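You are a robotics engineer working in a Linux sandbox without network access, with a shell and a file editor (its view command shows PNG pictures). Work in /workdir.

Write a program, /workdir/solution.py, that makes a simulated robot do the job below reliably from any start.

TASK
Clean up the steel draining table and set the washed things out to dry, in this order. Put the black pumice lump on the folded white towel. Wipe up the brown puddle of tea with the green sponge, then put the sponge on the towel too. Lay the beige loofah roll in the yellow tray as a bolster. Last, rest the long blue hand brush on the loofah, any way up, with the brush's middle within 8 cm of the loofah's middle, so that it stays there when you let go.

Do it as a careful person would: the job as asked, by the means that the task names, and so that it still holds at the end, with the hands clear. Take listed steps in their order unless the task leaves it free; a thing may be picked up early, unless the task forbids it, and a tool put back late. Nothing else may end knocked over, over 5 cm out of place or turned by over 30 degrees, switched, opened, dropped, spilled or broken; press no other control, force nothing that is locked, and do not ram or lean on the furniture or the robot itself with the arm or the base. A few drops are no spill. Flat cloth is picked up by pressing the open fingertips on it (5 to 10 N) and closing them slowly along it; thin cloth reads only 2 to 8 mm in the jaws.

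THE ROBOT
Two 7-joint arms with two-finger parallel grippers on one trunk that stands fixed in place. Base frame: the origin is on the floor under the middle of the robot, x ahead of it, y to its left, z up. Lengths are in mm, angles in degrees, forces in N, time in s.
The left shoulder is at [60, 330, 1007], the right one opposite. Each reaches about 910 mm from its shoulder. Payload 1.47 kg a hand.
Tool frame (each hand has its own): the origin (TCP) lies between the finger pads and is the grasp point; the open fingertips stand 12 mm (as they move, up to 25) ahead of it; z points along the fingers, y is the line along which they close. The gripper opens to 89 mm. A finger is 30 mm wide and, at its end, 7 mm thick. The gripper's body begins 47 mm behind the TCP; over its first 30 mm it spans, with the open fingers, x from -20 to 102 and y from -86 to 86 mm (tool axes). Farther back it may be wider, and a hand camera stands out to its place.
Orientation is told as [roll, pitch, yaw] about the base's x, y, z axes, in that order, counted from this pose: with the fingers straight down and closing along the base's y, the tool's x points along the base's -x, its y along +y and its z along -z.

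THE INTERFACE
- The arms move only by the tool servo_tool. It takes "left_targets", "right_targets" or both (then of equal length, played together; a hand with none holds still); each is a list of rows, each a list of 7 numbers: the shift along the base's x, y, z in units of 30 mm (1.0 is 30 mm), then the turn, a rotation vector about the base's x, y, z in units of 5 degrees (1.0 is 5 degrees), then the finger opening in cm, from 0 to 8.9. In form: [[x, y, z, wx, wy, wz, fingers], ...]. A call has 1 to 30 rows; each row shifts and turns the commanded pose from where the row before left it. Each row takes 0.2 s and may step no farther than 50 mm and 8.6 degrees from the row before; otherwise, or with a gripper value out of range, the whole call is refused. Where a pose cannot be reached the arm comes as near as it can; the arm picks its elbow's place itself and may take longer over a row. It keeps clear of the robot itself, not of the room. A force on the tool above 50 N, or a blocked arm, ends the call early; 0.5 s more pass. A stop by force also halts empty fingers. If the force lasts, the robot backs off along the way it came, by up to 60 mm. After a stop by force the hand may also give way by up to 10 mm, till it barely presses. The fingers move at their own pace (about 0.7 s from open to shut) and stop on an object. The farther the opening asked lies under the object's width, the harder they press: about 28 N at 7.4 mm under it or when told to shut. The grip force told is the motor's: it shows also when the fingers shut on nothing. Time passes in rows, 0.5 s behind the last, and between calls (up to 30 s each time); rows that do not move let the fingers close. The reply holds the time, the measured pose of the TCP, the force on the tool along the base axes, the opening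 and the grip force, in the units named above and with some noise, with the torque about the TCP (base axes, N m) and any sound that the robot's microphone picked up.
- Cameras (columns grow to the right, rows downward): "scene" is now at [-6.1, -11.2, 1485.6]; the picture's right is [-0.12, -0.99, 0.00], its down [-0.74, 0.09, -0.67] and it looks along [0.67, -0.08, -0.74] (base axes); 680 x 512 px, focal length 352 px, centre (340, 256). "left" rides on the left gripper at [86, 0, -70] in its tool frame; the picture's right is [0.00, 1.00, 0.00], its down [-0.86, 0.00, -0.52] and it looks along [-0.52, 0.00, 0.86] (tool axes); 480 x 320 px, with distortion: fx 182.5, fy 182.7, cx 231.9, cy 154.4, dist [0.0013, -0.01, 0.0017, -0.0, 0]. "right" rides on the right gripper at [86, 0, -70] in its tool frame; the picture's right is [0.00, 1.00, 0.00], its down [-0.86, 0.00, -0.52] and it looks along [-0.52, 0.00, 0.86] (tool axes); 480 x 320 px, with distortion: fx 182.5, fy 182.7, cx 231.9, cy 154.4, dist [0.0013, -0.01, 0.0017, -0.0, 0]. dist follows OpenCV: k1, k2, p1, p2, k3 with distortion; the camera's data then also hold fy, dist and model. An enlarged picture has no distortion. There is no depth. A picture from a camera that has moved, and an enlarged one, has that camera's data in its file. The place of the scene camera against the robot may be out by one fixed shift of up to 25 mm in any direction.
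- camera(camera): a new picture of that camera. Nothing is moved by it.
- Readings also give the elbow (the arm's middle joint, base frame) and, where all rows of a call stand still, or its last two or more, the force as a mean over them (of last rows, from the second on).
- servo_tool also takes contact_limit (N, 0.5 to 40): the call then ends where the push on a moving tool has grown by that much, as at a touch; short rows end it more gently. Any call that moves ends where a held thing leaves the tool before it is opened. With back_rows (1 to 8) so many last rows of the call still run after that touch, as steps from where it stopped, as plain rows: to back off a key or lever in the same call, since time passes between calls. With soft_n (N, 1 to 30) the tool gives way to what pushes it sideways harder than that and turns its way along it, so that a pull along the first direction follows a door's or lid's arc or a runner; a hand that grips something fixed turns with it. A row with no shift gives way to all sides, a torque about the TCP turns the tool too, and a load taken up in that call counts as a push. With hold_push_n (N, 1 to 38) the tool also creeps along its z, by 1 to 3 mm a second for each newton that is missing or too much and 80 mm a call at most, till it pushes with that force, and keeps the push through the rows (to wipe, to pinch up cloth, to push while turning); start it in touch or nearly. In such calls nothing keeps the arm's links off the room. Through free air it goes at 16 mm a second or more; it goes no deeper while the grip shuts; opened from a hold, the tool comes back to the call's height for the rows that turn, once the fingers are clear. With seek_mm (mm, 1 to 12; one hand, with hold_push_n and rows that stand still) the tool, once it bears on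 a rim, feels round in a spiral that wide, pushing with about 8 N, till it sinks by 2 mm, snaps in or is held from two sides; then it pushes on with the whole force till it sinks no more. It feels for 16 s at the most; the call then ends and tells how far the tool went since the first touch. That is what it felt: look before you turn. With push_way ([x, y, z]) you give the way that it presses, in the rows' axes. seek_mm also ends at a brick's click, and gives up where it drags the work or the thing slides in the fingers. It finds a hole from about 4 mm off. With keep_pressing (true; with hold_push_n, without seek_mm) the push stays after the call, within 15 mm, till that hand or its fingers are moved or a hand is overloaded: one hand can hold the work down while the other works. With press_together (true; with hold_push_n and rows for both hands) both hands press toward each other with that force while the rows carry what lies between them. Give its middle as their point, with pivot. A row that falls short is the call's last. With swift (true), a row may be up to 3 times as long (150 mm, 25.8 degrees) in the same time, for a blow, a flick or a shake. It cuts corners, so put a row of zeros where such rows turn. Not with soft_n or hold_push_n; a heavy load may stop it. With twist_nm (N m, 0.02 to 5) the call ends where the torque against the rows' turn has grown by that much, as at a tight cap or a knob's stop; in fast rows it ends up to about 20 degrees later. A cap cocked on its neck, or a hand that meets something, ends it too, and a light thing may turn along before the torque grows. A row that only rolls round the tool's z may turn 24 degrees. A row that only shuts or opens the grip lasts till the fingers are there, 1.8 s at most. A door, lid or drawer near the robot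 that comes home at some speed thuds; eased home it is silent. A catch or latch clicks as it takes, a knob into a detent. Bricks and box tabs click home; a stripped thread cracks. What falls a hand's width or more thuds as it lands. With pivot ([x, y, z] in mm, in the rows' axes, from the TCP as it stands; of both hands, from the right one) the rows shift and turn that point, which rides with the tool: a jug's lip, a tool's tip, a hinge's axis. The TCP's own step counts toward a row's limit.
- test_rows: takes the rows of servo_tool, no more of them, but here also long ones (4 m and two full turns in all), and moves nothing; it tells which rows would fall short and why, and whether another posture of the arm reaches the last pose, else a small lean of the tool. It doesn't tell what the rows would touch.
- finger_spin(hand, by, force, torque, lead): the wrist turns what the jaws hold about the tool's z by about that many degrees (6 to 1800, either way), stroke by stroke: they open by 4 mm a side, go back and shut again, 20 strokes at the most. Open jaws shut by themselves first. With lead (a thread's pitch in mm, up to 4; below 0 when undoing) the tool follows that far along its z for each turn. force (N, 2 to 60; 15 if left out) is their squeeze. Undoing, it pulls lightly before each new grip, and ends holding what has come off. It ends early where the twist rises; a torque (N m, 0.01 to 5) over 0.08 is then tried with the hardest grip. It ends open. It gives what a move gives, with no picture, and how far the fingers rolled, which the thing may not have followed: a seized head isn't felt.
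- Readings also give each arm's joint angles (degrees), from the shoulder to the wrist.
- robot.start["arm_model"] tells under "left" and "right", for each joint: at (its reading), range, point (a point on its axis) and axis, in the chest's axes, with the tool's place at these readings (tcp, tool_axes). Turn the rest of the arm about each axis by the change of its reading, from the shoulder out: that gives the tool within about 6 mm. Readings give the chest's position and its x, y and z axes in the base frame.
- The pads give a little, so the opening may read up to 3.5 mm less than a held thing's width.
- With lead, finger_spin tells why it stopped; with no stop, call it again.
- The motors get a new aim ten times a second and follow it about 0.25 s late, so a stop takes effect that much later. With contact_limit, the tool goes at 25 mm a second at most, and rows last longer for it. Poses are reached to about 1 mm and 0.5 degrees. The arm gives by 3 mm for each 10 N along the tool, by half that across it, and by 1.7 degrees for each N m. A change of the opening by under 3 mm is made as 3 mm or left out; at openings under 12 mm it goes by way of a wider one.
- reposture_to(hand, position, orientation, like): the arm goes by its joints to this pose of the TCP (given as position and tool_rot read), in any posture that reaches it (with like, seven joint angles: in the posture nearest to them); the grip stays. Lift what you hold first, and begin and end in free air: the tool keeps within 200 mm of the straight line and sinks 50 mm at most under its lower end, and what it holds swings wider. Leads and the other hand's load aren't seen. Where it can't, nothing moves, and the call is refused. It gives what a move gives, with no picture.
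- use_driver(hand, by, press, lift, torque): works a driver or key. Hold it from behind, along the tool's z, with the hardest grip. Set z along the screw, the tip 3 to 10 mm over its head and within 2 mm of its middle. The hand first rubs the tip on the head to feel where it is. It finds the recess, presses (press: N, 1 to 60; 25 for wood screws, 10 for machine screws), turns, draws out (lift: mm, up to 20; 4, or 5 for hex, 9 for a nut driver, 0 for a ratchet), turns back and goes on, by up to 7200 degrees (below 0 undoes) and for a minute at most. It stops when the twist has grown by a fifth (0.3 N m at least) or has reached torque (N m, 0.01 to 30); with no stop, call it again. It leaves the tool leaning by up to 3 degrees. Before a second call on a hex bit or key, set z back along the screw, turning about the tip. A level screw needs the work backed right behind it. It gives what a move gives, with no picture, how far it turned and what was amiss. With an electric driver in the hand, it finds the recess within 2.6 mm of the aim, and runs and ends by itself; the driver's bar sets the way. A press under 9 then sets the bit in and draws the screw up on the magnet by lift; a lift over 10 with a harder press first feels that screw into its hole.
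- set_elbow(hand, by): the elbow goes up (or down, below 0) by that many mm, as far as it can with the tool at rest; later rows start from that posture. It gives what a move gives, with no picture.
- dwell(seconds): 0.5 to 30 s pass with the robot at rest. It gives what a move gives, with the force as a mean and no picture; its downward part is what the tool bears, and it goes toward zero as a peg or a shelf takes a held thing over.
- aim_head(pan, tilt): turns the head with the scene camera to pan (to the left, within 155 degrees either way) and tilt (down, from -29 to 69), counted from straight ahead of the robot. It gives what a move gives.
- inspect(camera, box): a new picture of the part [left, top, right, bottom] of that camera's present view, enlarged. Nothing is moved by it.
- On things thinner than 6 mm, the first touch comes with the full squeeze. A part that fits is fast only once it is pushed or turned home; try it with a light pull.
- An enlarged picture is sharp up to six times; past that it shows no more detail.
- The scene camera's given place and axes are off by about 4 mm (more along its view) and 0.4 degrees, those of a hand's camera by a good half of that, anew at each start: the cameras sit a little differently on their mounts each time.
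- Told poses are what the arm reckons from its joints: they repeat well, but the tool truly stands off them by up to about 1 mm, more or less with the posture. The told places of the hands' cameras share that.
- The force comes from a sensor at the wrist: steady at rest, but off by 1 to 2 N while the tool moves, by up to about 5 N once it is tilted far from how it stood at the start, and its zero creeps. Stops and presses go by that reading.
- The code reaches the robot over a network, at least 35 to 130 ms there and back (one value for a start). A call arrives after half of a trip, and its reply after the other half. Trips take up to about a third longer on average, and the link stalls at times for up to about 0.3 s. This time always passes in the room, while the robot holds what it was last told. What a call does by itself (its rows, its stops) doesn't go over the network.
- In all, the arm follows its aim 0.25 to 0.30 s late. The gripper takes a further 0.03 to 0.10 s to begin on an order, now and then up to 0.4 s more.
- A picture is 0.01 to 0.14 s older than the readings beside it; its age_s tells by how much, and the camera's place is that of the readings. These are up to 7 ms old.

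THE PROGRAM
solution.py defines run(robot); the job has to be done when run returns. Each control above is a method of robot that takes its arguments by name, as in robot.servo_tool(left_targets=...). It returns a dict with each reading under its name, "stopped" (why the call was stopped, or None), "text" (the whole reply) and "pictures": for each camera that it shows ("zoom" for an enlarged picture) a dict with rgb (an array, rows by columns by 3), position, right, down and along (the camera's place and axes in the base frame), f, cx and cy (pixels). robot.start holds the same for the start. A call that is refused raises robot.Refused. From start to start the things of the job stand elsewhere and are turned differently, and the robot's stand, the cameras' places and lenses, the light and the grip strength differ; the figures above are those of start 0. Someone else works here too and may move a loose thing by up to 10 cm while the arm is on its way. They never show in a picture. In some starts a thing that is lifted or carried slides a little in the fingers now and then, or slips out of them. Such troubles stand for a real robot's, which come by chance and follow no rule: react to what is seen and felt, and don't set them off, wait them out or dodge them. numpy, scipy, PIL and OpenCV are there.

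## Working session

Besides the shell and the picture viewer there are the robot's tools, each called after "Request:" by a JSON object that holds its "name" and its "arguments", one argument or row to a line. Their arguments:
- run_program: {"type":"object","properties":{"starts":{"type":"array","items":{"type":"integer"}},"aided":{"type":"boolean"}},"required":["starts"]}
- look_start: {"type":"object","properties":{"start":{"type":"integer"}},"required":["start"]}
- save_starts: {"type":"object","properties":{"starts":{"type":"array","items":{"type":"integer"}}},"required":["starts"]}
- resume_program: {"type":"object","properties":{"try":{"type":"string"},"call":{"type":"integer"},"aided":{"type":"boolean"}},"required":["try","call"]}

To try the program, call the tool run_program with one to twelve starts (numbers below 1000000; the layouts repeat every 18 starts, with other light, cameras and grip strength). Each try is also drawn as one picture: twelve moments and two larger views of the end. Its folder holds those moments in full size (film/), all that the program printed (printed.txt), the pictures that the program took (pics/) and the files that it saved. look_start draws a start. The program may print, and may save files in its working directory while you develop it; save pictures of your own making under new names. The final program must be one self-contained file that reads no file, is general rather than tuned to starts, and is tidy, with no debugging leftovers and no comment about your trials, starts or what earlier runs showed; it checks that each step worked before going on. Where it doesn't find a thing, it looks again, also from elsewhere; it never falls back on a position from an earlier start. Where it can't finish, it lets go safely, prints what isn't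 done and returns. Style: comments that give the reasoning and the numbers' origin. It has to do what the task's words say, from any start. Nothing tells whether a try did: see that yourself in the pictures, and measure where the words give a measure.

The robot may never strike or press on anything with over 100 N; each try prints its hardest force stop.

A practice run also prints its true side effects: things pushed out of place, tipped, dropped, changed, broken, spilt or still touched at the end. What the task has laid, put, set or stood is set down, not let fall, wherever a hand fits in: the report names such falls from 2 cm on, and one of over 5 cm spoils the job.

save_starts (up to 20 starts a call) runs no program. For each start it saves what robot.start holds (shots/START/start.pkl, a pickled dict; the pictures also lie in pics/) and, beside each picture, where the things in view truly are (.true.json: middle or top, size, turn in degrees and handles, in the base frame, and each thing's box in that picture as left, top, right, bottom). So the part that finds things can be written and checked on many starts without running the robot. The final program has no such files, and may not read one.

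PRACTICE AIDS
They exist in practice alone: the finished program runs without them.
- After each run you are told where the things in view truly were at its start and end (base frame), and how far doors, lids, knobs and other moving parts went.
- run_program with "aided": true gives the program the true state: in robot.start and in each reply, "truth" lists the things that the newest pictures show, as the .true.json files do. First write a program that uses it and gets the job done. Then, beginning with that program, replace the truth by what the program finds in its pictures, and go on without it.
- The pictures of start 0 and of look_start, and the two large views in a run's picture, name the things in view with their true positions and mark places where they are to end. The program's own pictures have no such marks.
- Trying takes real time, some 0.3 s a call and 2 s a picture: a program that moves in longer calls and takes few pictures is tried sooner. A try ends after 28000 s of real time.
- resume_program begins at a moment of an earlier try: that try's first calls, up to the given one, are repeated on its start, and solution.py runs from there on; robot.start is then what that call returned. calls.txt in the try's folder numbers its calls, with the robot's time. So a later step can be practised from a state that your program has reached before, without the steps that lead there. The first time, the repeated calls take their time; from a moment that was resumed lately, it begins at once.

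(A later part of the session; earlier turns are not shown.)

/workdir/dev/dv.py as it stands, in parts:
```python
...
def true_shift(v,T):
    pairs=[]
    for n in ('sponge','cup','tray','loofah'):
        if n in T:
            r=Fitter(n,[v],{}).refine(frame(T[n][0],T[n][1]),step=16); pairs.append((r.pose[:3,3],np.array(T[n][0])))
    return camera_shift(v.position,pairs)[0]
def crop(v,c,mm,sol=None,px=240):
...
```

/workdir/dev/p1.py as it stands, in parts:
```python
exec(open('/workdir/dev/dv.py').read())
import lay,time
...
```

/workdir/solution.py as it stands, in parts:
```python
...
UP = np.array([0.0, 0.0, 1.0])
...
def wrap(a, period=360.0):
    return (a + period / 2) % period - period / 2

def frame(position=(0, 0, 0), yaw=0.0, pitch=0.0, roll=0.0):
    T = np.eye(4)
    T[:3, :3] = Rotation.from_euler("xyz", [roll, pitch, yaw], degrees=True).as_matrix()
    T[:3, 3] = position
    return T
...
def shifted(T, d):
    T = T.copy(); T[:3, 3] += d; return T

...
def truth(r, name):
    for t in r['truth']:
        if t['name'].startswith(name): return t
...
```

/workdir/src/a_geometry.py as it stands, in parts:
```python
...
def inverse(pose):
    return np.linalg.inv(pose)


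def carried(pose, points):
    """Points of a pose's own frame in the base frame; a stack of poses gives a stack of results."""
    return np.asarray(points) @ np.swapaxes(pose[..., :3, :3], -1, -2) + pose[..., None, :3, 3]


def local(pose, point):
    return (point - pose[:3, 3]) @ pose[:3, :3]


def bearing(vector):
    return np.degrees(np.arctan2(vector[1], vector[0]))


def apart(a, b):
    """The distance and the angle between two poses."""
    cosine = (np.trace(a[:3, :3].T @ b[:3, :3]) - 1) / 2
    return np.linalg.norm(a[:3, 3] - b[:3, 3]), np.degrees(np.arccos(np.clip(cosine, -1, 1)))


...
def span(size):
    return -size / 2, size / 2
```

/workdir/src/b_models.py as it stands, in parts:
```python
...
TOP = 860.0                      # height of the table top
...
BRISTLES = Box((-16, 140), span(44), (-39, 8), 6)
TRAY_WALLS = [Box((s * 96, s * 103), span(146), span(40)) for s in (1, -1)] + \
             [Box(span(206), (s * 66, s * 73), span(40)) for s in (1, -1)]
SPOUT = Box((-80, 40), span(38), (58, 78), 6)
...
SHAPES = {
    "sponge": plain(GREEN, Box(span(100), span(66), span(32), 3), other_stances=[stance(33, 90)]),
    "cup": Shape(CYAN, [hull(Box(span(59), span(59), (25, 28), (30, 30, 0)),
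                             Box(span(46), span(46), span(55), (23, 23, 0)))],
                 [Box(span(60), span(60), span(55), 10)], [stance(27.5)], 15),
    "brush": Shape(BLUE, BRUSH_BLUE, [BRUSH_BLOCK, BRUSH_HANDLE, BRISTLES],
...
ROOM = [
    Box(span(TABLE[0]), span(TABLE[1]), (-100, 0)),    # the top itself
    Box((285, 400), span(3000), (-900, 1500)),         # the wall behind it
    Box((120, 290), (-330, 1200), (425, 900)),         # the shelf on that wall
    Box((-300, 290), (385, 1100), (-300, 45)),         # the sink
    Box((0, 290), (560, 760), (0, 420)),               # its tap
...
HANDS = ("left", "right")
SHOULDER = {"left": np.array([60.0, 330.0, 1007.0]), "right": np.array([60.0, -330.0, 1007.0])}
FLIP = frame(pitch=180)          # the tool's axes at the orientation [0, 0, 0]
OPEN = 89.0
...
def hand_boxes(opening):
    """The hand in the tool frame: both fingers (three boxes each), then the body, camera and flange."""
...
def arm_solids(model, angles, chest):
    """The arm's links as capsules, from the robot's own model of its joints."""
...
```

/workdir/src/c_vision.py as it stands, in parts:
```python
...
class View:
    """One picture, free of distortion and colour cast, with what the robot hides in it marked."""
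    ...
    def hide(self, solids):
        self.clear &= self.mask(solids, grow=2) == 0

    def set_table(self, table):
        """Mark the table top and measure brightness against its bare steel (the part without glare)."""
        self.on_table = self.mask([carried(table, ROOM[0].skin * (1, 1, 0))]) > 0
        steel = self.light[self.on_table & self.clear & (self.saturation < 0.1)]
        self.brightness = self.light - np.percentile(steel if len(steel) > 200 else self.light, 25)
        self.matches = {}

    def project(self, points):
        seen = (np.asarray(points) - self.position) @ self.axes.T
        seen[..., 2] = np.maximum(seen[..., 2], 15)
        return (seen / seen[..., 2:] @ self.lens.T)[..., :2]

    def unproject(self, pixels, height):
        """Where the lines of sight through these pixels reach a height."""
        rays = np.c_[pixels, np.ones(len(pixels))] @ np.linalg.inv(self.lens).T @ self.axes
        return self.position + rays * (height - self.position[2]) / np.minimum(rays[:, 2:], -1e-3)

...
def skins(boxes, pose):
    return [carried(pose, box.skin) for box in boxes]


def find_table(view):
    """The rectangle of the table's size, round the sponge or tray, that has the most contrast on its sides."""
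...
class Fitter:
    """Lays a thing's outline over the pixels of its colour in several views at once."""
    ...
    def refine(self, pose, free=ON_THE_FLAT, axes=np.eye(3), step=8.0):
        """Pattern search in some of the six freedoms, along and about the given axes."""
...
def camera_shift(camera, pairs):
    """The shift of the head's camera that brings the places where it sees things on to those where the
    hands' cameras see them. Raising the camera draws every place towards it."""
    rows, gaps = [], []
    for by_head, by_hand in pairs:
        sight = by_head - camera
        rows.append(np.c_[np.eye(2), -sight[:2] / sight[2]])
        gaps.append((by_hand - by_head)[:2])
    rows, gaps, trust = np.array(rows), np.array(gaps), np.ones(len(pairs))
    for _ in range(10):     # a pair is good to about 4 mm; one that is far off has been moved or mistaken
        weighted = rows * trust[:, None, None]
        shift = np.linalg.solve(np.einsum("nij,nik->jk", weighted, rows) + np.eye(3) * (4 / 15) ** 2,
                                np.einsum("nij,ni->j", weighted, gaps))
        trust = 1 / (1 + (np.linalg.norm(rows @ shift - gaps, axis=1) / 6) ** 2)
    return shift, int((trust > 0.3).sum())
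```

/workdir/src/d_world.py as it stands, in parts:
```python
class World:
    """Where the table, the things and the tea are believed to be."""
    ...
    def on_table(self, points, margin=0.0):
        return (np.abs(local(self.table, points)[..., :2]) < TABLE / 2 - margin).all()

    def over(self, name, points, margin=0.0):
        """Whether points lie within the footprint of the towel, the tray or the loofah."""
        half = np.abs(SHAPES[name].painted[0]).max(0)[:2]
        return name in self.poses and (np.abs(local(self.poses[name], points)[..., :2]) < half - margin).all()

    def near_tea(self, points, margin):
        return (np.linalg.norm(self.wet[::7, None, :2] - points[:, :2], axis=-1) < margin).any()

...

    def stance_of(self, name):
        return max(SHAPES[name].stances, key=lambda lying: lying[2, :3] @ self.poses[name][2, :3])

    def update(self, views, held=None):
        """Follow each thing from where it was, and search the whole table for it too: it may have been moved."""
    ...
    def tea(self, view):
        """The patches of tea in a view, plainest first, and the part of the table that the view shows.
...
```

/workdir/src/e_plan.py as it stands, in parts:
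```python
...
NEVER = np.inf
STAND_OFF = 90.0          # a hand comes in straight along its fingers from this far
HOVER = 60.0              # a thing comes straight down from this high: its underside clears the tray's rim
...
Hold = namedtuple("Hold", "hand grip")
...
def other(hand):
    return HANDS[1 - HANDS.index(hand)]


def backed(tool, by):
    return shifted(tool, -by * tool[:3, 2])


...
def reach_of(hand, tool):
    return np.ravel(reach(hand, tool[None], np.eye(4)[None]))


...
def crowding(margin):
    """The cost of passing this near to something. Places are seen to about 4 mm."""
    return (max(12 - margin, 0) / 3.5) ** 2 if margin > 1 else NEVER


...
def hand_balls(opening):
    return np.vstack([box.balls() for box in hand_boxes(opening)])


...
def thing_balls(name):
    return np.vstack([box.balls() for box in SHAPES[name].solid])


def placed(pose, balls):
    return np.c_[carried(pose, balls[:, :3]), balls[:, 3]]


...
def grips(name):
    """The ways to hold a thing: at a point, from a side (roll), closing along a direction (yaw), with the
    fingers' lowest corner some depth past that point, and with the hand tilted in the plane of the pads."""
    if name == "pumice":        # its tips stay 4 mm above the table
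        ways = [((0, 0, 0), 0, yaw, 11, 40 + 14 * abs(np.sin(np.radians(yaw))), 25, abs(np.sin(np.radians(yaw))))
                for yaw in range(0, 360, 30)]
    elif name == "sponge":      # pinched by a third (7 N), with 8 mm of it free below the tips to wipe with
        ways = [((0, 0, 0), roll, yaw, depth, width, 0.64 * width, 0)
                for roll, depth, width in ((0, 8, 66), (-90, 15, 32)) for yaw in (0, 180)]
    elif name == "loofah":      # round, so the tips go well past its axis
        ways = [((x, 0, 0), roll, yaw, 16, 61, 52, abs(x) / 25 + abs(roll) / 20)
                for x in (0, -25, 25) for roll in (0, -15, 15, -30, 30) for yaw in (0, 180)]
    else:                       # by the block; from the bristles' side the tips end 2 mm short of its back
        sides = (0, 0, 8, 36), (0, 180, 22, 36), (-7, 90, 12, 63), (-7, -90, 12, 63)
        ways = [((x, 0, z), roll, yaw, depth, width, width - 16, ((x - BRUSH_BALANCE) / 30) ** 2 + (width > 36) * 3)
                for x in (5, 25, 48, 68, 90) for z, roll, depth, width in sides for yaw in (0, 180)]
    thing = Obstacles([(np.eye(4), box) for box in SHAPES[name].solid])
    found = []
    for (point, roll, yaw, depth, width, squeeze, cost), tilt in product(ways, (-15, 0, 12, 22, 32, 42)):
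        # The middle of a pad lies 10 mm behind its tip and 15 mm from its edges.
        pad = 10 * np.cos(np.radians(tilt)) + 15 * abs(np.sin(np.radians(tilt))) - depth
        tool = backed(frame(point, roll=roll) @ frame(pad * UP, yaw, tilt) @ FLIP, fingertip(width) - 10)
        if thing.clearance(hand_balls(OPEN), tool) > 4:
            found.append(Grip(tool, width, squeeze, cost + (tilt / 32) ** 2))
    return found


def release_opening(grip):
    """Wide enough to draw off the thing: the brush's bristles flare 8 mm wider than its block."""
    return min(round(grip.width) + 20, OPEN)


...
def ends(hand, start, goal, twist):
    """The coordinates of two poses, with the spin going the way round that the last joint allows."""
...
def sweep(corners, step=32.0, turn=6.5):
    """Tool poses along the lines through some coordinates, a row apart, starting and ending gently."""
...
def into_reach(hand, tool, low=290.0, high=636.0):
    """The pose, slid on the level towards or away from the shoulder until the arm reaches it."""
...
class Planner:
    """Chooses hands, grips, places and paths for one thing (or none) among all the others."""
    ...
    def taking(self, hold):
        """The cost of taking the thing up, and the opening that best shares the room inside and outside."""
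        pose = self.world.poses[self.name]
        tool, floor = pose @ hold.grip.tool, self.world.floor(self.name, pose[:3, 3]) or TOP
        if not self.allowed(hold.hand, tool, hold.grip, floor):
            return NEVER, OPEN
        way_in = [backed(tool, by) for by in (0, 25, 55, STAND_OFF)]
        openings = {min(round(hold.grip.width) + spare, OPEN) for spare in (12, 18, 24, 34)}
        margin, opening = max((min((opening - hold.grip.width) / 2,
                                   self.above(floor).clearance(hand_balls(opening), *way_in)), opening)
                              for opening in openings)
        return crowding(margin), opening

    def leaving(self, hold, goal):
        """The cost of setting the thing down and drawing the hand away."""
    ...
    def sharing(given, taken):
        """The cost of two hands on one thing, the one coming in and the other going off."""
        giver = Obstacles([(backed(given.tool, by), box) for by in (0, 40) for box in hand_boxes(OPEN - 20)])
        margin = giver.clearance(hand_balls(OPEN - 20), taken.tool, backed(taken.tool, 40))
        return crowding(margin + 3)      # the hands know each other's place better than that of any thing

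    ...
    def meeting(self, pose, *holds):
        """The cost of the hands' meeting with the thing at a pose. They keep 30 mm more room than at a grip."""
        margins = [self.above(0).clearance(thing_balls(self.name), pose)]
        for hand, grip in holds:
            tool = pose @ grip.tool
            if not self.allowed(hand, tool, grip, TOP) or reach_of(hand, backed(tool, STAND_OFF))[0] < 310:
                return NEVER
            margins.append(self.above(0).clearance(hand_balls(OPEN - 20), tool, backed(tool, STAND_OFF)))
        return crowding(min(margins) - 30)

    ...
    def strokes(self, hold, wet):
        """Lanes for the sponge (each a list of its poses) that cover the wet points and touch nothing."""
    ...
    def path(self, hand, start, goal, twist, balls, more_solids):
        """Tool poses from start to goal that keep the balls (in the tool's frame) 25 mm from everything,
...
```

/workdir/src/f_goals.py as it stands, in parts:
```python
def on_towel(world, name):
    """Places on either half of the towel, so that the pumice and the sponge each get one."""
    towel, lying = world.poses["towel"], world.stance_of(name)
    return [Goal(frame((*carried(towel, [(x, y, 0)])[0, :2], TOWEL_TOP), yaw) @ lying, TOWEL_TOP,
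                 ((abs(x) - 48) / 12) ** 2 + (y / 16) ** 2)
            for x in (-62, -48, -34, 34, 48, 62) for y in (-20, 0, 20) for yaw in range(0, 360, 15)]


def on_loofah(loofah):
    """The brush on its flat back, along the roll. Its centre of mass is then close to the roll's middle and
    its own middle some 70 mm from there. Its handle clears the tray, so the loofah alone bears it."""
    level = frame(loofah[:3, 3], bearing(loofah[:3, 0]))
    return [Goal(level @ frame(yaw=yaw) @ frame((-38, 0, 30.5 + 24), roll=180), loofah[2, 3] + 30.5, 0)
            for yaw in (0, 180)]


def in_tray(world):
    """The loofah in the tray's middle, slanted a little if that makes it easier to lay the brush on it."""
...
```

```bash
cd /workdir && python3 - <<'EOF'
s=open('src/e_plan.py').read()
s=s.replace('''    """The cost of passing this near to something. Places are seen to about 4 mm."""
    return (max(12 - margin, 0) / 3.5) ** 2 if margin > 1 else NEVER''','''    """The cost of passing this near to something. Places and sizes are known to about 3 mm."""
    return (max(12 - margin, 0) / 3.5) ** 2 if margin > -3 else NEVER''')
s=s.replace('''        ways = [((x, 0, 0), roll, yaw, 16, 61, 52, abs(x) / 25 + abs(roll) / 20)
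                for x in (0, -25, 25) for roll in (0, -15, 15, -30, 30) for yaw in (0, 180)]''','''        ways = [((x, 0, 0), roll, yaw, depth, 61, 52, abs(x) / 25 + abs(roll) / 20 + (16 - depth) / 4)
                for x in (0, -25, 25) for roll in (0, -15, 15, -30, 30) for yaw in (0, 180) for depth in (16, 10)]''')
s=s.replace("for spare in (12, 18, 24, 34)","for spare in (9, 13, 18, 24, 34)")
s=s.replace("return crowding(margin + 3)      # the hands know each other's place better than that of any thing","return crowding(margin + 3) if margin > 3 else NEVER     # the hands know each other's place to 2 mm")
s=s.replace("return crowding(min(margins) - 30)","return crowding(min(margins) - 30)")
open('src/e_plan.py','w').write(s)
s=open('src/b_models.py').read()
s=s.replace("Box((s * 96, s * 103), span(146), span(40))","Box((s * 96, s * 101), span(142), span(40))").replace("Box(span(206), (s * 66, s * 73), span(40))","Box(span(202), (s * 66, s * 71), span(40))")
open('src/b_models.py','w').write(s)
EOF
python3 dev/p1.py 14 15 2 | grep -E "loofah|^[0-9]" | cut -c1-260
cat > src/g_body.py <<'EOF'


# ---------------------------------------------------------------------------------------------------
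# The robot
# ---------------------------------------------------------------------------------------------------

class Mishap(Exception):
    """Something went wrong that a fresh look and a new plan may mend."""


class Body:
    """The arms, fingers and cameras, in terms of poses."""

    def __init__(self, robot):
        self.robot, self.state = robot, robot.start
        self.opening = dict.fromkeys(HANDS, OPEN)      # as asked for
        self.head_shift = np.zeros(3)

    def tool(self, hand):
        roll, pitch, yaw = self.state[f"{hand}_tool_rot"]
        return frame(self.state[f"{hand}_position"], yaw, pitch, roll) @ FLIP

    def twist(self, hand):
        return self.state[f"{hand}_joint angles"][6] * (1 if hand == "left" else -1)

    def width(self, hand):
        return self.state[f"{hand}_opening"]

    def gripping(self, hand):
        """The jaws are never told to shut fully, so they press only on something. The sponge gives 7 N."""
        return self.state[f"{hand}_grasp_force"] > 2.5

    def rows(self, hand, poses):
        return [[*((b - a)[:3, 3] / 30).tolist(),
                 *(Rotation.from_matrix(b[:3, :3] @ a[:3, :3].T).as_rotvec(degrees=True) / 5).tolist(),
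                 self.opening[hand] / 10] for a, b in zip(poses, poses[1:])]

    def follow(self, paths, **options):
        """Move one hand or both through lists of poses. Returns why that ended early, or None."""
        length = max(map(len, paths.values()))
        rows = {hand: self.rows(hand, poses + poses[-1:] * (length - len(poses))) for hand, poses in paths.items()}
        for first in range(0, length - 1, 30):
            self.state = self.robot.servo_tool(**{f"{hand}_targets": rows[hand][first:first + 30] for hand in rows},
                                               **options)
            if self.state["stopped"]:
                return self.state["stopped"]
        return None

    def line(self, hand, goal, step=32.0):
        return sweep(ends(hand, self.tool(hand), goal, self.twist(hand)), step, min(step / 2, 6.5))

    def slide(self, hand, goal, step=32.0, **options):
        return self.follow({hand: self.line(hand, goal, step)}, **options)

    def fingers(self, hand, opening):
        self.opening[hand] = float(opening)
        self.follow({hand: [self.tool(hand)] * 3})

    def wait(self, seconds):
        self.state = self.robot.dwell(seconds=seconds)

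    def view(self, camera, box=None):
        """A picture from a hand or from the head; the head's may be of a part only, enlarged."""
        if box is None:
            picture = self.robot.camera(camera=camera)["pictures"][camera]
        else:
            picture = self.robot.inspect(camera=camera, box=box)["pictures"]["zoom"]
        in_the_way = []
        for hand in HANDS:
            boxes = hand_boxes(self.width(hand))
            if hand == camera:      # it sees its own fingers and the front of its body
                in_the_way += skins(boxes[:7], self.tool(hand))
            else:
                in_the_way += skins(boxes, self.tool(hand)) + arm_solids(
                    self.robot.start["arm_model"][hand], self.state[f"{hand}_joint angles"],
                    frame(self.state["chest position"]))
        return View(picture, in_the_way, camera == "scene", self.head_shift * (camera == "scene"))
EOF
cat > src/h_job.py <<'EOF'


# ---------------------------------------------------------------------------------------------------
# The job
# ---------------------------------------------------------------------------------------------------

class Failure(Exception):
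    """The job cannot be finished."""


def looking(position, heading, tilt=0.0):
    """A tool pose with the camera on the side of the heading and the fingers tilted that way."""
    return frame(position, heading + 180, tilt) @ FLIP


def resting_pose(hand, table_yaw):
    """Beside the table's front corner, where the arm hides nothing from the head."""
    side = 1 if hand == "left" else -1
    return frame(SHOULDER[hand], table_yaw) @ looking((280, side * 120, 90), side * 20)


class Worker:
    """Looks at things, carries them about and keeps track of what is where."""

    def __init__(self, robot):
        self.body = Body(robot)
        self.world = self.overview = None
        self.held = self.hold = None     # the name of the thing in hand, and how it is held
        self.refused = []                # hands and poses that did not work

    # ----- Looking -----

    def survey(self):
        """Find the table and what is on it, and correct the head's camera by those of the hands."""
        body, yaw = self.body, 0.0
        pan, tilt = body.state["head pan, tilt"]
        body.follow({hand: body.line(hand, resting_pose(hand, yaw)) for hand in HANDS})
        for turn in (0, -35, 35, -70, 70):
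            if turn:
                body.state = body.robot.aim_head(pan=pan + turn, tilt=tilt)
            self.overview = body.view("scene")
            table, score = find_table(self.overview)
            if score > 0.9:      # four plain edges score 1.2 or more, four hidden ones 0.7
                break
        else:
            raise Failure("the table was not found")
        if abs(bearing(table[:3, 0])) > 10:
            body.follow({hand: body.line(hand, resting_pose(hand, bearing(table[:3, 0]))) for hand in HANDS})
            self.overview = body.view("scene")
            table, _ = find_table(self.overview)

        self.world = World(table)
        head = self.view("scene")
        self.world.update([head])
        self.travel({"left": self.viewpoint("left", 170), "right": self.viewpoint("right", -190)})
        views = [self.view(hand) for hand in HANDS]
        pairs = []
        for view, name in product(views, {"sponge", "cup", "tray", "loofah", "brush"} & set(self.world.poses)):
            seen = Fitter(name, [view], self.world.poses).refine(self.world.poses[name], step=16)
            if seen.fit > 0.6 and seen.seen > 0.7:
                pairs.append((self.world.poses[name][:3, 3], seen.pose[:3, 3]))
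        if len(pairs) >= 3:
            middle = head.project(table[None, :3, 3])
            body.head_shift = camera_shift(head.position, pairs)
            head.position += body.head_shift
            self.world = World(frame(head.unproject(middle, TOP)[0], bearing(table[:3, 0])))
        for view in (head, *views):
            view.set_table(self.world.table)
        self.world.update([head, *views])
        self.rest(*HANDS)

    def viewpoint(self, hand, y, x=-50):
        """A pose from which a hand's camera sees a third of the table, 300 mm from the shelf's front."""
        return into_reach(hand, self.world.table @ looking((x, y, 240), 0, 15), 320, 620)

    def view(self, camera, around=None):
        """The head's picture is enlarged to the table and what stands on it, or to some points."""
        box = None
        if camera == "scene":
            if around is None:
                around = carried(self.world.table, np.r_[ROOM[0].skin * (1.1, 1.15, 0), [(200, 0, 190)]])
            pixels = self.overview.project(around)
            box = np.clip([pixels.min(0), pixels.max(0)], 0, self.overview.size).astype(int).ravel().tolist()
        view = self.body.view(camera, box)
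        view.set_table(self.world.table)
        return view

    def look(self, *hands):
        views = [self.view(camera) for camera in ("scene", *hands)]
        if self.held:
            self.track_held(views)
            for view in views:
                view.hide(skins(SHAPES[self.held].solid, self.world.poses[self.held]))
        self.world.update(views, self.held)
        return views

    def track_held(self, views):
        """A thing can slide between the pads only in their plane: two shifts and a turn."""
        tool = self.body.tool(self.hold.hand)
        pose = tool @ inverse(self.hold.grip.tool)
        if self.held in ("loofah", "brush"):
            seen = Fitter(self.held, views, {}).refine(pose, ("x", "z", "pitch"), tool[:3, :3])
            if seen.fit > 0.5 and seen.seen > 0.4:
                pose = seen.pose
        self.world.poses[self.held] = pose
        self.hold = Hold(self.hold.hand, self.hold.grip._replace(tool=inverse(pose) @ tool))

    def find(self, *names):
        """Make sure that the things are in sight, looking from elsewhere if need be."""
        missing = set(names) - self.world.fresh - {self.held}
        if missing and not self.held:
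            self.rest(*HANDS)
            self.look()
            for hand, y, x in (("left", 60, -80), ("right", -200, -50), ("left", 270, -50), ("right", -20, 20)):
                missing -= self.world.fresh
                if missing:
                    self.rest(other(hand))
                    self.travel({hand: self.viewpoint(hand, y, x)})
                    self.look(hand)
            missing -= self.world.fresh
            if missing:
                raise Failure(f"the {' and the '.join(sorted(missing))} cannot be found")

    # ----- Moving -----

    def planner(self, name):
        return Planner(self.world, name, self.refused)

    def check(self, stopped=None):
        """After any move: whether the thing is still in hand, and whether the move came to its end."""
        if self.held and not self.body.gripping(self.hold.hand):
            name, hand = self.held, self.hold.hand
            self.held = self.hold = None
            self.world.lose(name)
            self.body.fingers(hand, OPEN)
            raise Mishap(f"the {name} slipped out of the {hand} hand")
        if stopped:
            raise Mishap(stopped)

    def travel(self, goals):
        """Take hands to poses in free air, round whatever is in the way."""
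        body, paths = self.body, {}
        for hand, goal in goals.items():
            balls = hand_balls(round(body.opening[hand] if body.opening[hand] > body.width(hand) else body.width(hand)))
            solids = [(body.tool(other(hand)), box) for box in hand_boxes(body.width(other(hand)))]
            if self.held:
                pose = body.tool(self.hold.hand) @ inverse(self.hold.grip.tool)
                if hand == self.hold.hand:
                    balls = np.r_[balls, placed(inverse(self.hold.grip.tool), thing_balls(self.held))]
                else:
                    solids += [(pose, box) for box in SHAPES[self.held].solid]
            paths[hand] = self.planner(self.held).path(hand, body.tool(hand), goal, body.twist(hand), balls, solids)
            if paths[hand] is None:
                self.refused.append((hand, goal))
                raise Mishap(f"the {hand} hand has no clear path")
        self.check(body.follow(paths))
        for hand, goal in goals.items():
            # Rows count from the pose last asked for, which a load may have kept the hand from.
            if 2 < apart(body.tool(hand), goal)[0] < 25:
                self.check(body.slide(hand, goal))
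            if np.greater(apart(body.tool(hand), goal), (8, 4)).any():
                self.refused.append((hand, goal))
                raise Mishap(f"the {hand} arm fell short")

    def rest(self, *hands):
        goals = {hand: resting_pose(hand, bearing(self.world.table[:3, 0])) for hand in hands}
        goals = {hand: goal for hand, goal in goals.items() if apart(self.body.tool(hand), goal)[0] > 40}
        if goals:
            self.travel(goals)

    def draw_back(self, hand):
        self.body.slide(hand, into_reach(hand, backed(self.body.tool(hand), STAND_OFF), 260, 645), step=15)

    def close_on(self, hold, tool):
        """Bring open fingers round a thing, feeling for anything in their way, and shut them."""
        body, (hand, grip) = self.body, hold
        body.slide(hand, backed(tool, 55))
        stopped = body.slide(hand, tool, step=6, contact_limit=6)
        if apart(body.tool(hand), tool)[0] > 6:
            problem = stopped or "the arm fell short"
        else:
            opening = body.opening[hand]
            body.fingers(hand, grip.squeeze)
            # The pads give by up to 3.5 mm; the pumice is uneven, and the sponge gives all the way.
            if body.gripping(hand) and body.width(hand) < grip.width + 8:
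                return
            problem = f"the {hand} hand closed to {body.width(hand):.0f} mm"
            body.fingers(hand, opening)
        self.draw_back(hand)
        raise Mishap(problem)

    def take(self, name, hold):
        """Pick a thing up, unless it turns out to have moved: that calls for a new plan."""
        body, (hand, grip), planned = self.body, hold, self.world.poses[name]
        self.rest(other(hand))
        body.opening[hand] = OPEN
        self.travel({hand: into_reach(hand, backed(planned @ grip.tool, STAND_OFF + 10))})
        close_up = self.look(hand)[1]
        seen = Fitter(name, [close_up], self.world.poses).refine(self.world.poses[name])
        if seen.fit > 0.6 and seen.seen > 0.6:
            self.world.poses[name] = seen.pose
        elif name not in self.world.fresh:
            raise Mishap(f"the {name} is not where it was")
        pose = self.world.poses[name]
        cost, opening = self.planner(name).taking(hold)
        if cost == NEVER or np.greater(apart(pose, planned), (20, 25)).any():
            return
        body.fingers(hand, opening)
        self.close_on(hold, pose @ grip.tool)
        self.held, self.hold = name, hold
        self.check(body.slide(hand, into_reach(hand, shifted(body.tool(hand), 50 * UP), 260, 645), step=12))

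    def hand_over(self, meeting, taker):
        body, giver = self.body, self.hold.hand
        self.rest(taker.hand)
        self.travel({giver: meeting @ self.hold.grip.tool})
        body.opening[taker.hand] = min(taker.grip.width + 33, OPEN)
        self.travel({taker.hand: backed(meeting @ taker.grip.tool, STAND_OFF)})
        self.look(taker.hand)
        if Planner.sharing(self.hold.grip, taker.grip) == NEVER:     # it has slid: plan again
            return
        self.close_on(taker, self.world.poses[self.held] @ taker.grip.tool)
        body.fingers(giver, min(self.hold.grip.width + 33, OPEN))
        self.hold = taker
        self.draw_back(giver)
        self.check()
        self.rest(giver)

    def touch_down(self, tool):
        """Lower what is in hand until something bears it. The wrist's reading wavers by up to 2 N in motion."""
        body, hand = self.body, self.hold.hand
        stopped = body.slide(hand, shifted(tool, 14 * UP), step=5, contact_limit=4)
        if not stopped:
            stopped = body.slide(hand, shifted(tool, -16 * UP), step=2, contact_limit=2.5)
        self.check()
        gap = body.tool(hand)[2, 3] - tool[2, 3]
        if not stopped or gap > 18:
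            self.check(body.slide(hand, into_reach(hand, shifted(tool, HOVER * UP))))
            raise Mishap(f"the {self.held} met {'something too high' if stopped else 'nothing'} on its way down")

    def let_go(self):
        name, (hand, grip) = self.held, self.hold
        self.world.poses[name] = self.body.tool(hand) @ inverse(grip.tool)
        self.body.fingers(hand, release_opening(grip))
        self.held = self.hold = None
        self.draw_back(hand)
        self.look(hand)

    def put(self, goal):
        """Set the thing down at a goal, unless what it is to lie on turns out to have moved."""
        hand = self.hold.hand
        bearers = {name: pose for name, pose in self.world.poses.items() if name != self.held
                   and name in ("towel", "tray", "loofah") and self.world.over(name, goal.pose[:3, 3])}
        self.rest(other(hand))
        self.travel({hand: into_reach(hand, shifted(goal.pose @ self.hold.grip.tool, HOVER * UP))})
        self.look(hand)
        for name, pose in list(bearers.items())[-1:]:
            if np.greater(apart(pose, self.world.poses[name]), (20, 15)).any():
                return
            goal = goal._replace(pose=self.world.poses[name] @ inverse(pose) @ goal.pose)
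        if self.planner(self.held).leaving(self.hold, goal) == NEVER:
            return
        tool = goal.pose @ self.hold.grip.tool
        self.check(self.body.slide(hand, shifted(tool, 42 * UP)))
        self.touch_down(tool)
        self.let_go()

    def advance(self, name, goals, via=None):
        """Take the next step of the best route that brings a thing to one of its goals."""
        route = self.planner(name).route(goals, self.hold, via)
        if route.cost == NEVER:
            self.refused.clear()
            raise Mishap(f"no way was found to move the {name}")
        if not self.held:
            self.take(name, route.first)
        elif route.meeting is not None:
            self.hand_over(route.meeting, route.last)
        else:
            self.put(route.goal)


class Job(Worker):
    """The steps in their order, each with the test of whether it is done."""

    def __init__(self, robot):
        super().__init__(robot)
        self.wiped = False
        self.steps = [
            ("put the pumice on the towel", lambda: self.lies_on("pumice", "towel"), lambda: self.to_towel("pumice")),
            ("wipe up the tea", lambda: self.wiped, self.wipe),
            ("put the sponge on the towel", lambda: self.lies_on("sponge", "towel"), lambda: self.to_towel("sponge")),
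            ("lay the loofah in the tray", lambda: self.lies_on("loofah", "tray"), self.to_tray),
            ("rest the brush on the loofah", self.brush_rests, self.to_loofah)]

    def lies_on(self, name, bearer):
        if self.held == name or name not in self.world.poses:
            return False
        return self.world.over(bearer, self.world.poses[name][:3, 3], 20)

    def brush_rests(self):
        if self.held or "brush" not in self.world.poses:
            return False
        return apart(self.world.poses["brush"], self.world.poses["loofah"])[0] < 78

    def to_towel(self, name):
        self.find(name, "towel")
        self.advance(name, on_towel(self.world, name))

    def to_tray(self):
        self.find("loofah", "tray")
        self.advance("loofah", in_tray(self.world))

    def to_loofah(self):
        self.find("brush", "loofah")
        self.advance("brush", on_loofah(self.world.poses["loofah"]))

    def find_tea(self):
        patches, _ = self.world.tea(self.view("scene"))
        if patches and len(patches[0]) > 100:
            self.world.wet = patches[0]

    def wipe(self):
        body, world = self.body, self.world
        if not self.held:
            self.find("sponge", "towel")
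            via = [frame(world.wet.mean(0), yaw) @ world.stance_of("sponge") for yaw in range(0, 360, 30)]
            return self.advance("sponge", on_towel(world, "sponge"), via)
        hand, grip = self.hold
        self.rest(other(hand))
        for lane in self.planner("sponge").strokes(self.hold, world.wet):
            tools = [pose @ grip.tool for pose in lane]
            self.travel({hand: shifted(tools[0], 35 * UP)})
            self.touch_down(tools[0])
            self.check(body.follow({hand: tools + tools[-2::-1]}, hold_push_n=6, push_way=[0, 0, -1]))
            self.check(body.slide(hand, shifted(body.tool(hand), 40 * UP), step=15))
        side = 1 if hand == "left" else -1
        self.travel({hand: into_reach(hand, shifted(body.tool(hand), 200 * side * world.table[:3, 1] + 90 * UP))})
        self.look()
        patches, bare = world.tea(self.view("scene", world.wet.mean(0) + 110 * DIRECTIONS * (1, 1, 0)))
        left = [patch for patch in patches if world.near_tea(patch, 30)]
        if left:
            world.wet = np.vstack(left)
        else:
            world.wet, self.wiped = world.wet[:0], True

    def undone(self):
        return [step for step in self.steps if self.world is None or not step[1]()]

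    def work(self):
        self.survey()
        self.look()
        self.find_tea()
        for _ in range(45):
            try:
                if not self.undone():
                    self.rest(*HANDS)
                    self.look()
                    if not self.undone():
                        return
                self.undone()[0][2]()
            except Mishap as mishap:
                print(f"Trying again: {mishap}.")
                self.look(*[hand for hand in HANDS if self.world.on_table(self.body.tool(hand)[:3, 3], -50)])
        raise Failure("too many tries")


def run(robot):
    job = Job(robot)
    try:
        job.work()
        print("All done.")
    except (Failure, Mishap) as failure:
        print(f"Stopped: {failure}. Not done: {'; '.join(step[0] for step in job.undone())}.")
EOF
python3 - <<'EOF'
s=open('/workdir/src/c_vision.py').read()
s=s.replace("    return shift, int((trust > 0.3).sum())\n","    return shift\n")
open('/workdir/src/c_vision.py','w').write(s)
s=open('/workdir/src/d_world.py').read()
s=s.replace('''    def stance_of(self''','''    def lose(self, name):
        self.poses.pop(name, None)
        self.fresh.discard(name)

    def stance_of(self''')
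open('/workdir/src/d_world.py','w').write(s)
s=open('/workdir/dev/dv.py').read()
s=s.replace("return camera_shift(v.position,pairs)[0]","return camera_shift(v.position,pairs)")
open('/workdir/dev/dv.py','w').write(s)
EOF
cat > dev/z_dev.py <<'EOF'


# ======================= development wrapper (not part of the final program) =======================
import pickle, time, traceback, functools
_KEY={'pumice l':'pumice','folded h':'towel','sponge':'sponge','loofah':'loofah','hand bru':'brush','dosing c':'cup','laundry ':'soap'}
def _things(truths):
    T={}
    for t in truths:
        n=t['name']
        if n.startswith('pocket finds tray'):
            c=list(t.get('top',t.get('centre'))); c[2]=880; T['tray']=(c,t['yaw'],0)
        elif n=='sensor soap dispenser': T['dispenser']=(t['centre'],t['yaw']+90,0)
        elif n=='sponge' and 'corners' in t:
            C=np.array(t['corners']); e=max([C[1]-C[0],C[2]-C[1]],key=np.linalg.norm); T['sponge']=(t['centre'],bearing(e),0)
        elif n[:8] in _KEY: T[_KEY[n[:8]]]=(t['centre'],t.get('yaw',0),t.get('tilt',0))
    return T
class _Rec:
    def __init__(self,robot):
        self._r=robot; self.start=robot.start; self.Refused=robot.Refused; self.log=[]; self.truth={}; self.t=0
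    def __getattr__(self,n):
        def f(**kw):
            r=getattr(self._r,n)(**kw)
            k=dict(r); k['pictures']={c:{a:b for a,b in p.items() if a!='rgb'} for c,p in r.get('pictures',{}).items()}
            self.log.append((n,kw,k)); self.t=r.get('time_s',self.t)
            if r.get('pictures'): self.truth.update(_things(r.get('truth',[])))
            if r.get('stopped') and 'as much as was asked' not in r['stopped']: print('      STOP',len(self.log),r['stopped'][:200])
            return r
        return f
_R=[None]
def _p(*a): print('[%3d %5.1f]'%(len(_R[0].log),_R[0].t),*a)
def _d(T): return '(%.0f,%.0f,%.0f)'%tuple(T[:3,3])
def _wrap(cls,name,before=None,after=None):
    f=getattr(cls,name)
    @functools.wraps(f)
    def g(self,*a,**k):
        if before: before(self,*a,**k)
        r=f(self,*a,**k)
        if after: after(self,r,*a,**k)
        return r
    setattr(cls,name,g)
def _upd(w,r,views,held=None):
    out=[]; T=_R[0].truth; last=getattr(w,'_last',{})
    for n in SHAPES:
        if n not in w.poses: out.append(n[:3]+'--'); continue
        P=w.poses[n]; tag=n[:3]+('' if n in w.fresh else '#' if n==held else '?')
        if n in T:
            d=P[:3,3]-T[n][0]; dy=wrap(bearing(P[:3,0])-T[n][1],SHAPES[n].period) if n not in('cup','pumice') else 0
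            big=np.abs(d).max()>5 or abs(dy)>4 or n==held
            out.append(tag+('(%.0f,%.0f,%.0f|%.0f)'%(*d,dy) if big else ''))
            if n in last and np.abs(np.subtract(last[n],T[n][0])).max()>4 and n!=held: out[-1]+='->%s'%(np.round(T[n][0]).astype(int).tolist())
        else:
            mv=n not in last or np.abs(last[n]-P[:3,3]).max()>6
            out.append(tag+(_d(P)+'%.0f'%bearing(P[:3,0]) if mv else ''))
    w._last={n:(np.array(T[n][0]) if n in T else w.poses[n][:3,3].copy()) for n in w.poses}
    _p('  see',len(views),' '.join(out))
_wrap(World,'update',after=_upd)
def _h(h,P):
    T=P@h.grip.tool; return '%s[x%.0f w%.0f lean%.0f st%.0f tw%.0f]'%(h.hand[0].upper(),h.grip.tool[0,3],h.grip.width,np.degrees(np.arccos(-T[2,2])),*reach_of(h.hand,T))
_wrap(Planner,'route',after=lambda s,r,*a,**k:_p('route',s.name,'%.1f'%r.cost,*([] if r.first is None else [_h(r.first,s.world.poses[s.name]),'' if r.meeting is None else 'meet'+_d(r.meeting)+'%.0f'%bearing(r.meeting[:3,0]),_h(r.last,r.goal.pose),_d(r.goal.pose)])))
_wrap(Body,'fingers',after=lambda s,r,h,o:_p('  fingers',h,'%.0f -> %.1f, %.1f N'%(o,s.width(h),s.state[h+'_grasp_force']),_d(s.tool(h))))
_wrap(Worker,'touch_down',after=lambda s,r,tool:_p('  touch gap %.1f'%(s.body.tool(s.hold.hand)[2,3]-tool[2,3])))
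_wrap(World,'tea',after=lambda s,r,v:_p('  tea',[(len(p),*local(s.table,p.mean(0))[:2].round().astype(int).tolist()) for p in r[0]]))
_run=run
def run(robot):
    _R[0]=rec=_Rec(robot); t=time.process_time()
    try: _run(rec)
    except Exception: traceback.print_exc(file=__import__('sys').stdout)
    finally:
        print('cpu %.0f s, sim %.0f s, %d calls'%(time.process_time()-t,rec.t,len(rec.log)))
        if not getattr(robot,'replay',False):
            st=dict(robot.start); st['pictures']={}
            pickle.dump(dict(start=st,log=rec.log),open('rec.pkl','wb'))
EOF
cat > build.sh <<'EOF'
#!/bin/sh
cd /workdir
if [ "$1" = final ]; then cat src/*.py > solution.py; else cat src/*.py dev/z_dev.py > solution.py; fi
python3 -m py_compile solution.py && wc -l solution.py; rm -rf __pycache__
EOF
chmod +x build.sh; ./build.sh; df -h /workdir | tail -1
```

```text
{'pumice': 72, 'sponge': 24, 'loofah': 344, 'brush': 194} 181
2
    loofah 0.9 L[x4 w61 lean22 st485 tw10] take0.0/89  L[x4 w61 lean22 st572 tw23] leave0.0 [713.  18. 894.] gc0.0  0.8s
14
    loofah 6.3 L[x6 w61 lean43 st452 tw3] take0.6/89  L[x6 w61 lean32 st566 tw-69] leave0.0 [701.  80. 894.] gc1.2  0.7s
15
    loofah 5.0 L[x6 w61 lean43 st437 tw4] take0.0/89  L[x6 w61 lean32 st492 tw23] leave0.0 [705. 112. 894.] gc1.0  0.8s
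1496 solution.py
/dev/vda        252G  1.9G   80G   3% /
```

Request:
{"name": "run_program", "arguments": {
  "starts": [13],
  "aided": true
}}

```text
start 13: the program ran to its end; ended at 308 s after 228 calls; force stops 0; side effects: hand brush is still touched; lift rack is still touched; picture: runs/032_start13/film.png
truly, at the start (base frame, mm): pumice lump middle [444.0, 289.0, 874.0], turned -61.0 degrees; folded hand towel middle [570.0, -250.0, 887.0], turned 180.0 degrees; sponge middle [500.0, -70.0, 876.0]; loofah middle [664.0, 321.0, 891.0], turned 77.0 degrees; pocket finds tray inside top [660.0, 80.0, 864.0], turned -90.0 degrees; hand brush middle [781.0, -70.0, 899.0], turned 180.0 degrees; dosing cup middle [516.0, 300.0, 888.0], turned 180.0 degrees; pocket finds tray middle [660.0, 80.0, 880.0], turned -90.0 degrees
truly, at the end (base frame, mm): pumice lump middle [614.0, -247.0, 929.0], turned -144.0 degrees; folded hand towel middle [570.0, -250.0, 887.0], turned 180.0 degrees; sponge middle [511.0, -248.0, 931.0]; loofah middle [661.0, 82.0, 895.0], turned 90.0 degrees; pocket finds tray inside top [660.0, 80.0, 864.0], turned -90.0 degrees; hand brush middle [671.0, 75.0, 1060.0], turned -177.0 degrees; pocket finds tray middle [660.0, 80.0, 880.0], turned -90.0 degrees; laundry soap middle [846.0, 40.0, 878.0], turned -90.0 degrees; sensor soap dispenser power button middle [802.0, 280.0, 955.0], slid to -0.0 (shut 0.0, open 3.0); sensor soap dispenser pump rod middle [836.0, 280.0, 1026.0], slid to -0.0 (shut 0.0, open 13.0); sensor soap dispenser middle [811.0, 280.0, 938.0], turned -90.0 degrees; dosing cup middle [516.0, 300.0, 888.0], turned 180.0 degrees
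truly, parts that move: sensor soap dispenser pump rod slides from 0 (shut) to 13 (open) mm: -0 at the start, -0 to -0 on the way, -0 at the end; sensor soap dispenser power button slides from 0 (shut) to 3 (open) mm: -0 at the start, -0 to -0 on the way, -0 at the end; cold tap turns from 0 (shut) to 85 (open) degrees: -0 at the start, -0 to -0 on the way, -0 at the end; tap spout turns from 0 (shut) to 60 (open) degrees: 0 at the start, 0 to 0 on the way, 0 at the end
cup bru#(134,-84,2|2) tra soa(-18,-5,0|78) dis tow(-8,3,0|-1) loo pum(-97,533,-54|0)
[192 261.1] route pumice inf
Trying again: no way was found to move the pumice.
[195 261.1]   see 3 spo cup bru#(139,-97,2|-8) tra soa(-18,-5,0|78) dis tow(-8,3,0|-1) loo pum?(-97,533,-54|0)
[195 261.1] route pumice inf
Trying again: no way was found to move the pumice.
[198 261.1]   see 3 spo cup bru#(139,-97,2|-8) tra soa(-18,-5,0|78) dis tow(-8,3,0|-1) loo pum(-97,533,-54|0)
[198 261.1] route pumice inf
Trying again: no way was found to move the pumice.
[201 261.1]   see 3 spo cup bru#(139,-97,2|-9) tra soa(-18,-5,0|78) dis tow(-8,3,0|-1) loo pum?(-97,533,-54|0)
[201 261.1] route pumice inf
Trying again: no way was found to move the pumice.
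[204 261.1]   see 3 spo cup bru#(139,-97,2|-7) tra soa(-18,-5,0|78) dis tow(-8,3,0|-1) loo pum?(-97,533,-54|0)
[204 261.1] route pumice inf
Trying again: no way was found to move the pumice.
[207 261.1]   see 3 spo cup bru#(139,-96,2|-7) tra soa(-18,-5,0|78) dis tow(-8,3,0|-1) loo pum?(-97,533,-54|0)
[207 261.1] route pumice inf
Trying again: no way was found to move the pumice.
[210 261.1]   see 3 spo cup bru#(139,-96,2|-7) tra soa(-18,-5,0|78) dis tow(-8,3,0|-1) loo pum(-97,533,-54|0)
[210 261.1] route pumice inf
Trying again: no way was found to move the pumice.
[213 261.1]   see 3 spo cup bru#(139,-96,2|-7) tra soa(-18,-5,0|78) dis tow(-8,3,0|-1) loo pum(-97,533,-54|0)
[213 261.1] route pumice inf
Trying again: no way was found to move the pumice.
[216 261.1]   see 3 spo cup bru#(142,-97,2|-11) tra soa(-18,-5,0|78) dis tow(-8,3,0|-1) loo pum(-97,533,-54|0)
[216 261.1] route pumice inf
Trying again: no way was found to move the pumice.
[219 261.1]   see 3 spo cup bru#(140,-98,2|-11) tra soa(-18,-5,0|78) dis tow(-8,3,0|-1) loo pum(-97,533,-54|0)
[219 261.1] route pumice inf
Trying again: no way was found to move the pumice.
[222 261.1]   see 3 spo cup bru#(140,-98,2|-11) tra soa(-18,-5,0|78) dis tow(-8,3,0|-1) loo pum(-97,533,-54|0)
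[222 261.1] route pumice inf
Trying again: no way was found to move the pumice.
[225 261.1]   see 3 spo cup bru#(141,-99,2|-10) tra soa(-18,-5,0|78) dis tow(-8,3,0|-1) loo pum(-97,533,-54|0)
[225 261.1] route pumice inf
Trying again: no way was found to move the pumice.
[228 261.1]   see 3 spo cup bru#(141,-97,2|-10) tra soa(-18,-5,0|78) dis tow(-8,3,0|-1) loo pum?(-97,533,-54|0)
Stopped: too many tries. Not done: put the pumice on the towel; rest the brush on the loofah.
cpu 77 s, sim 261 s, 228 calls
```

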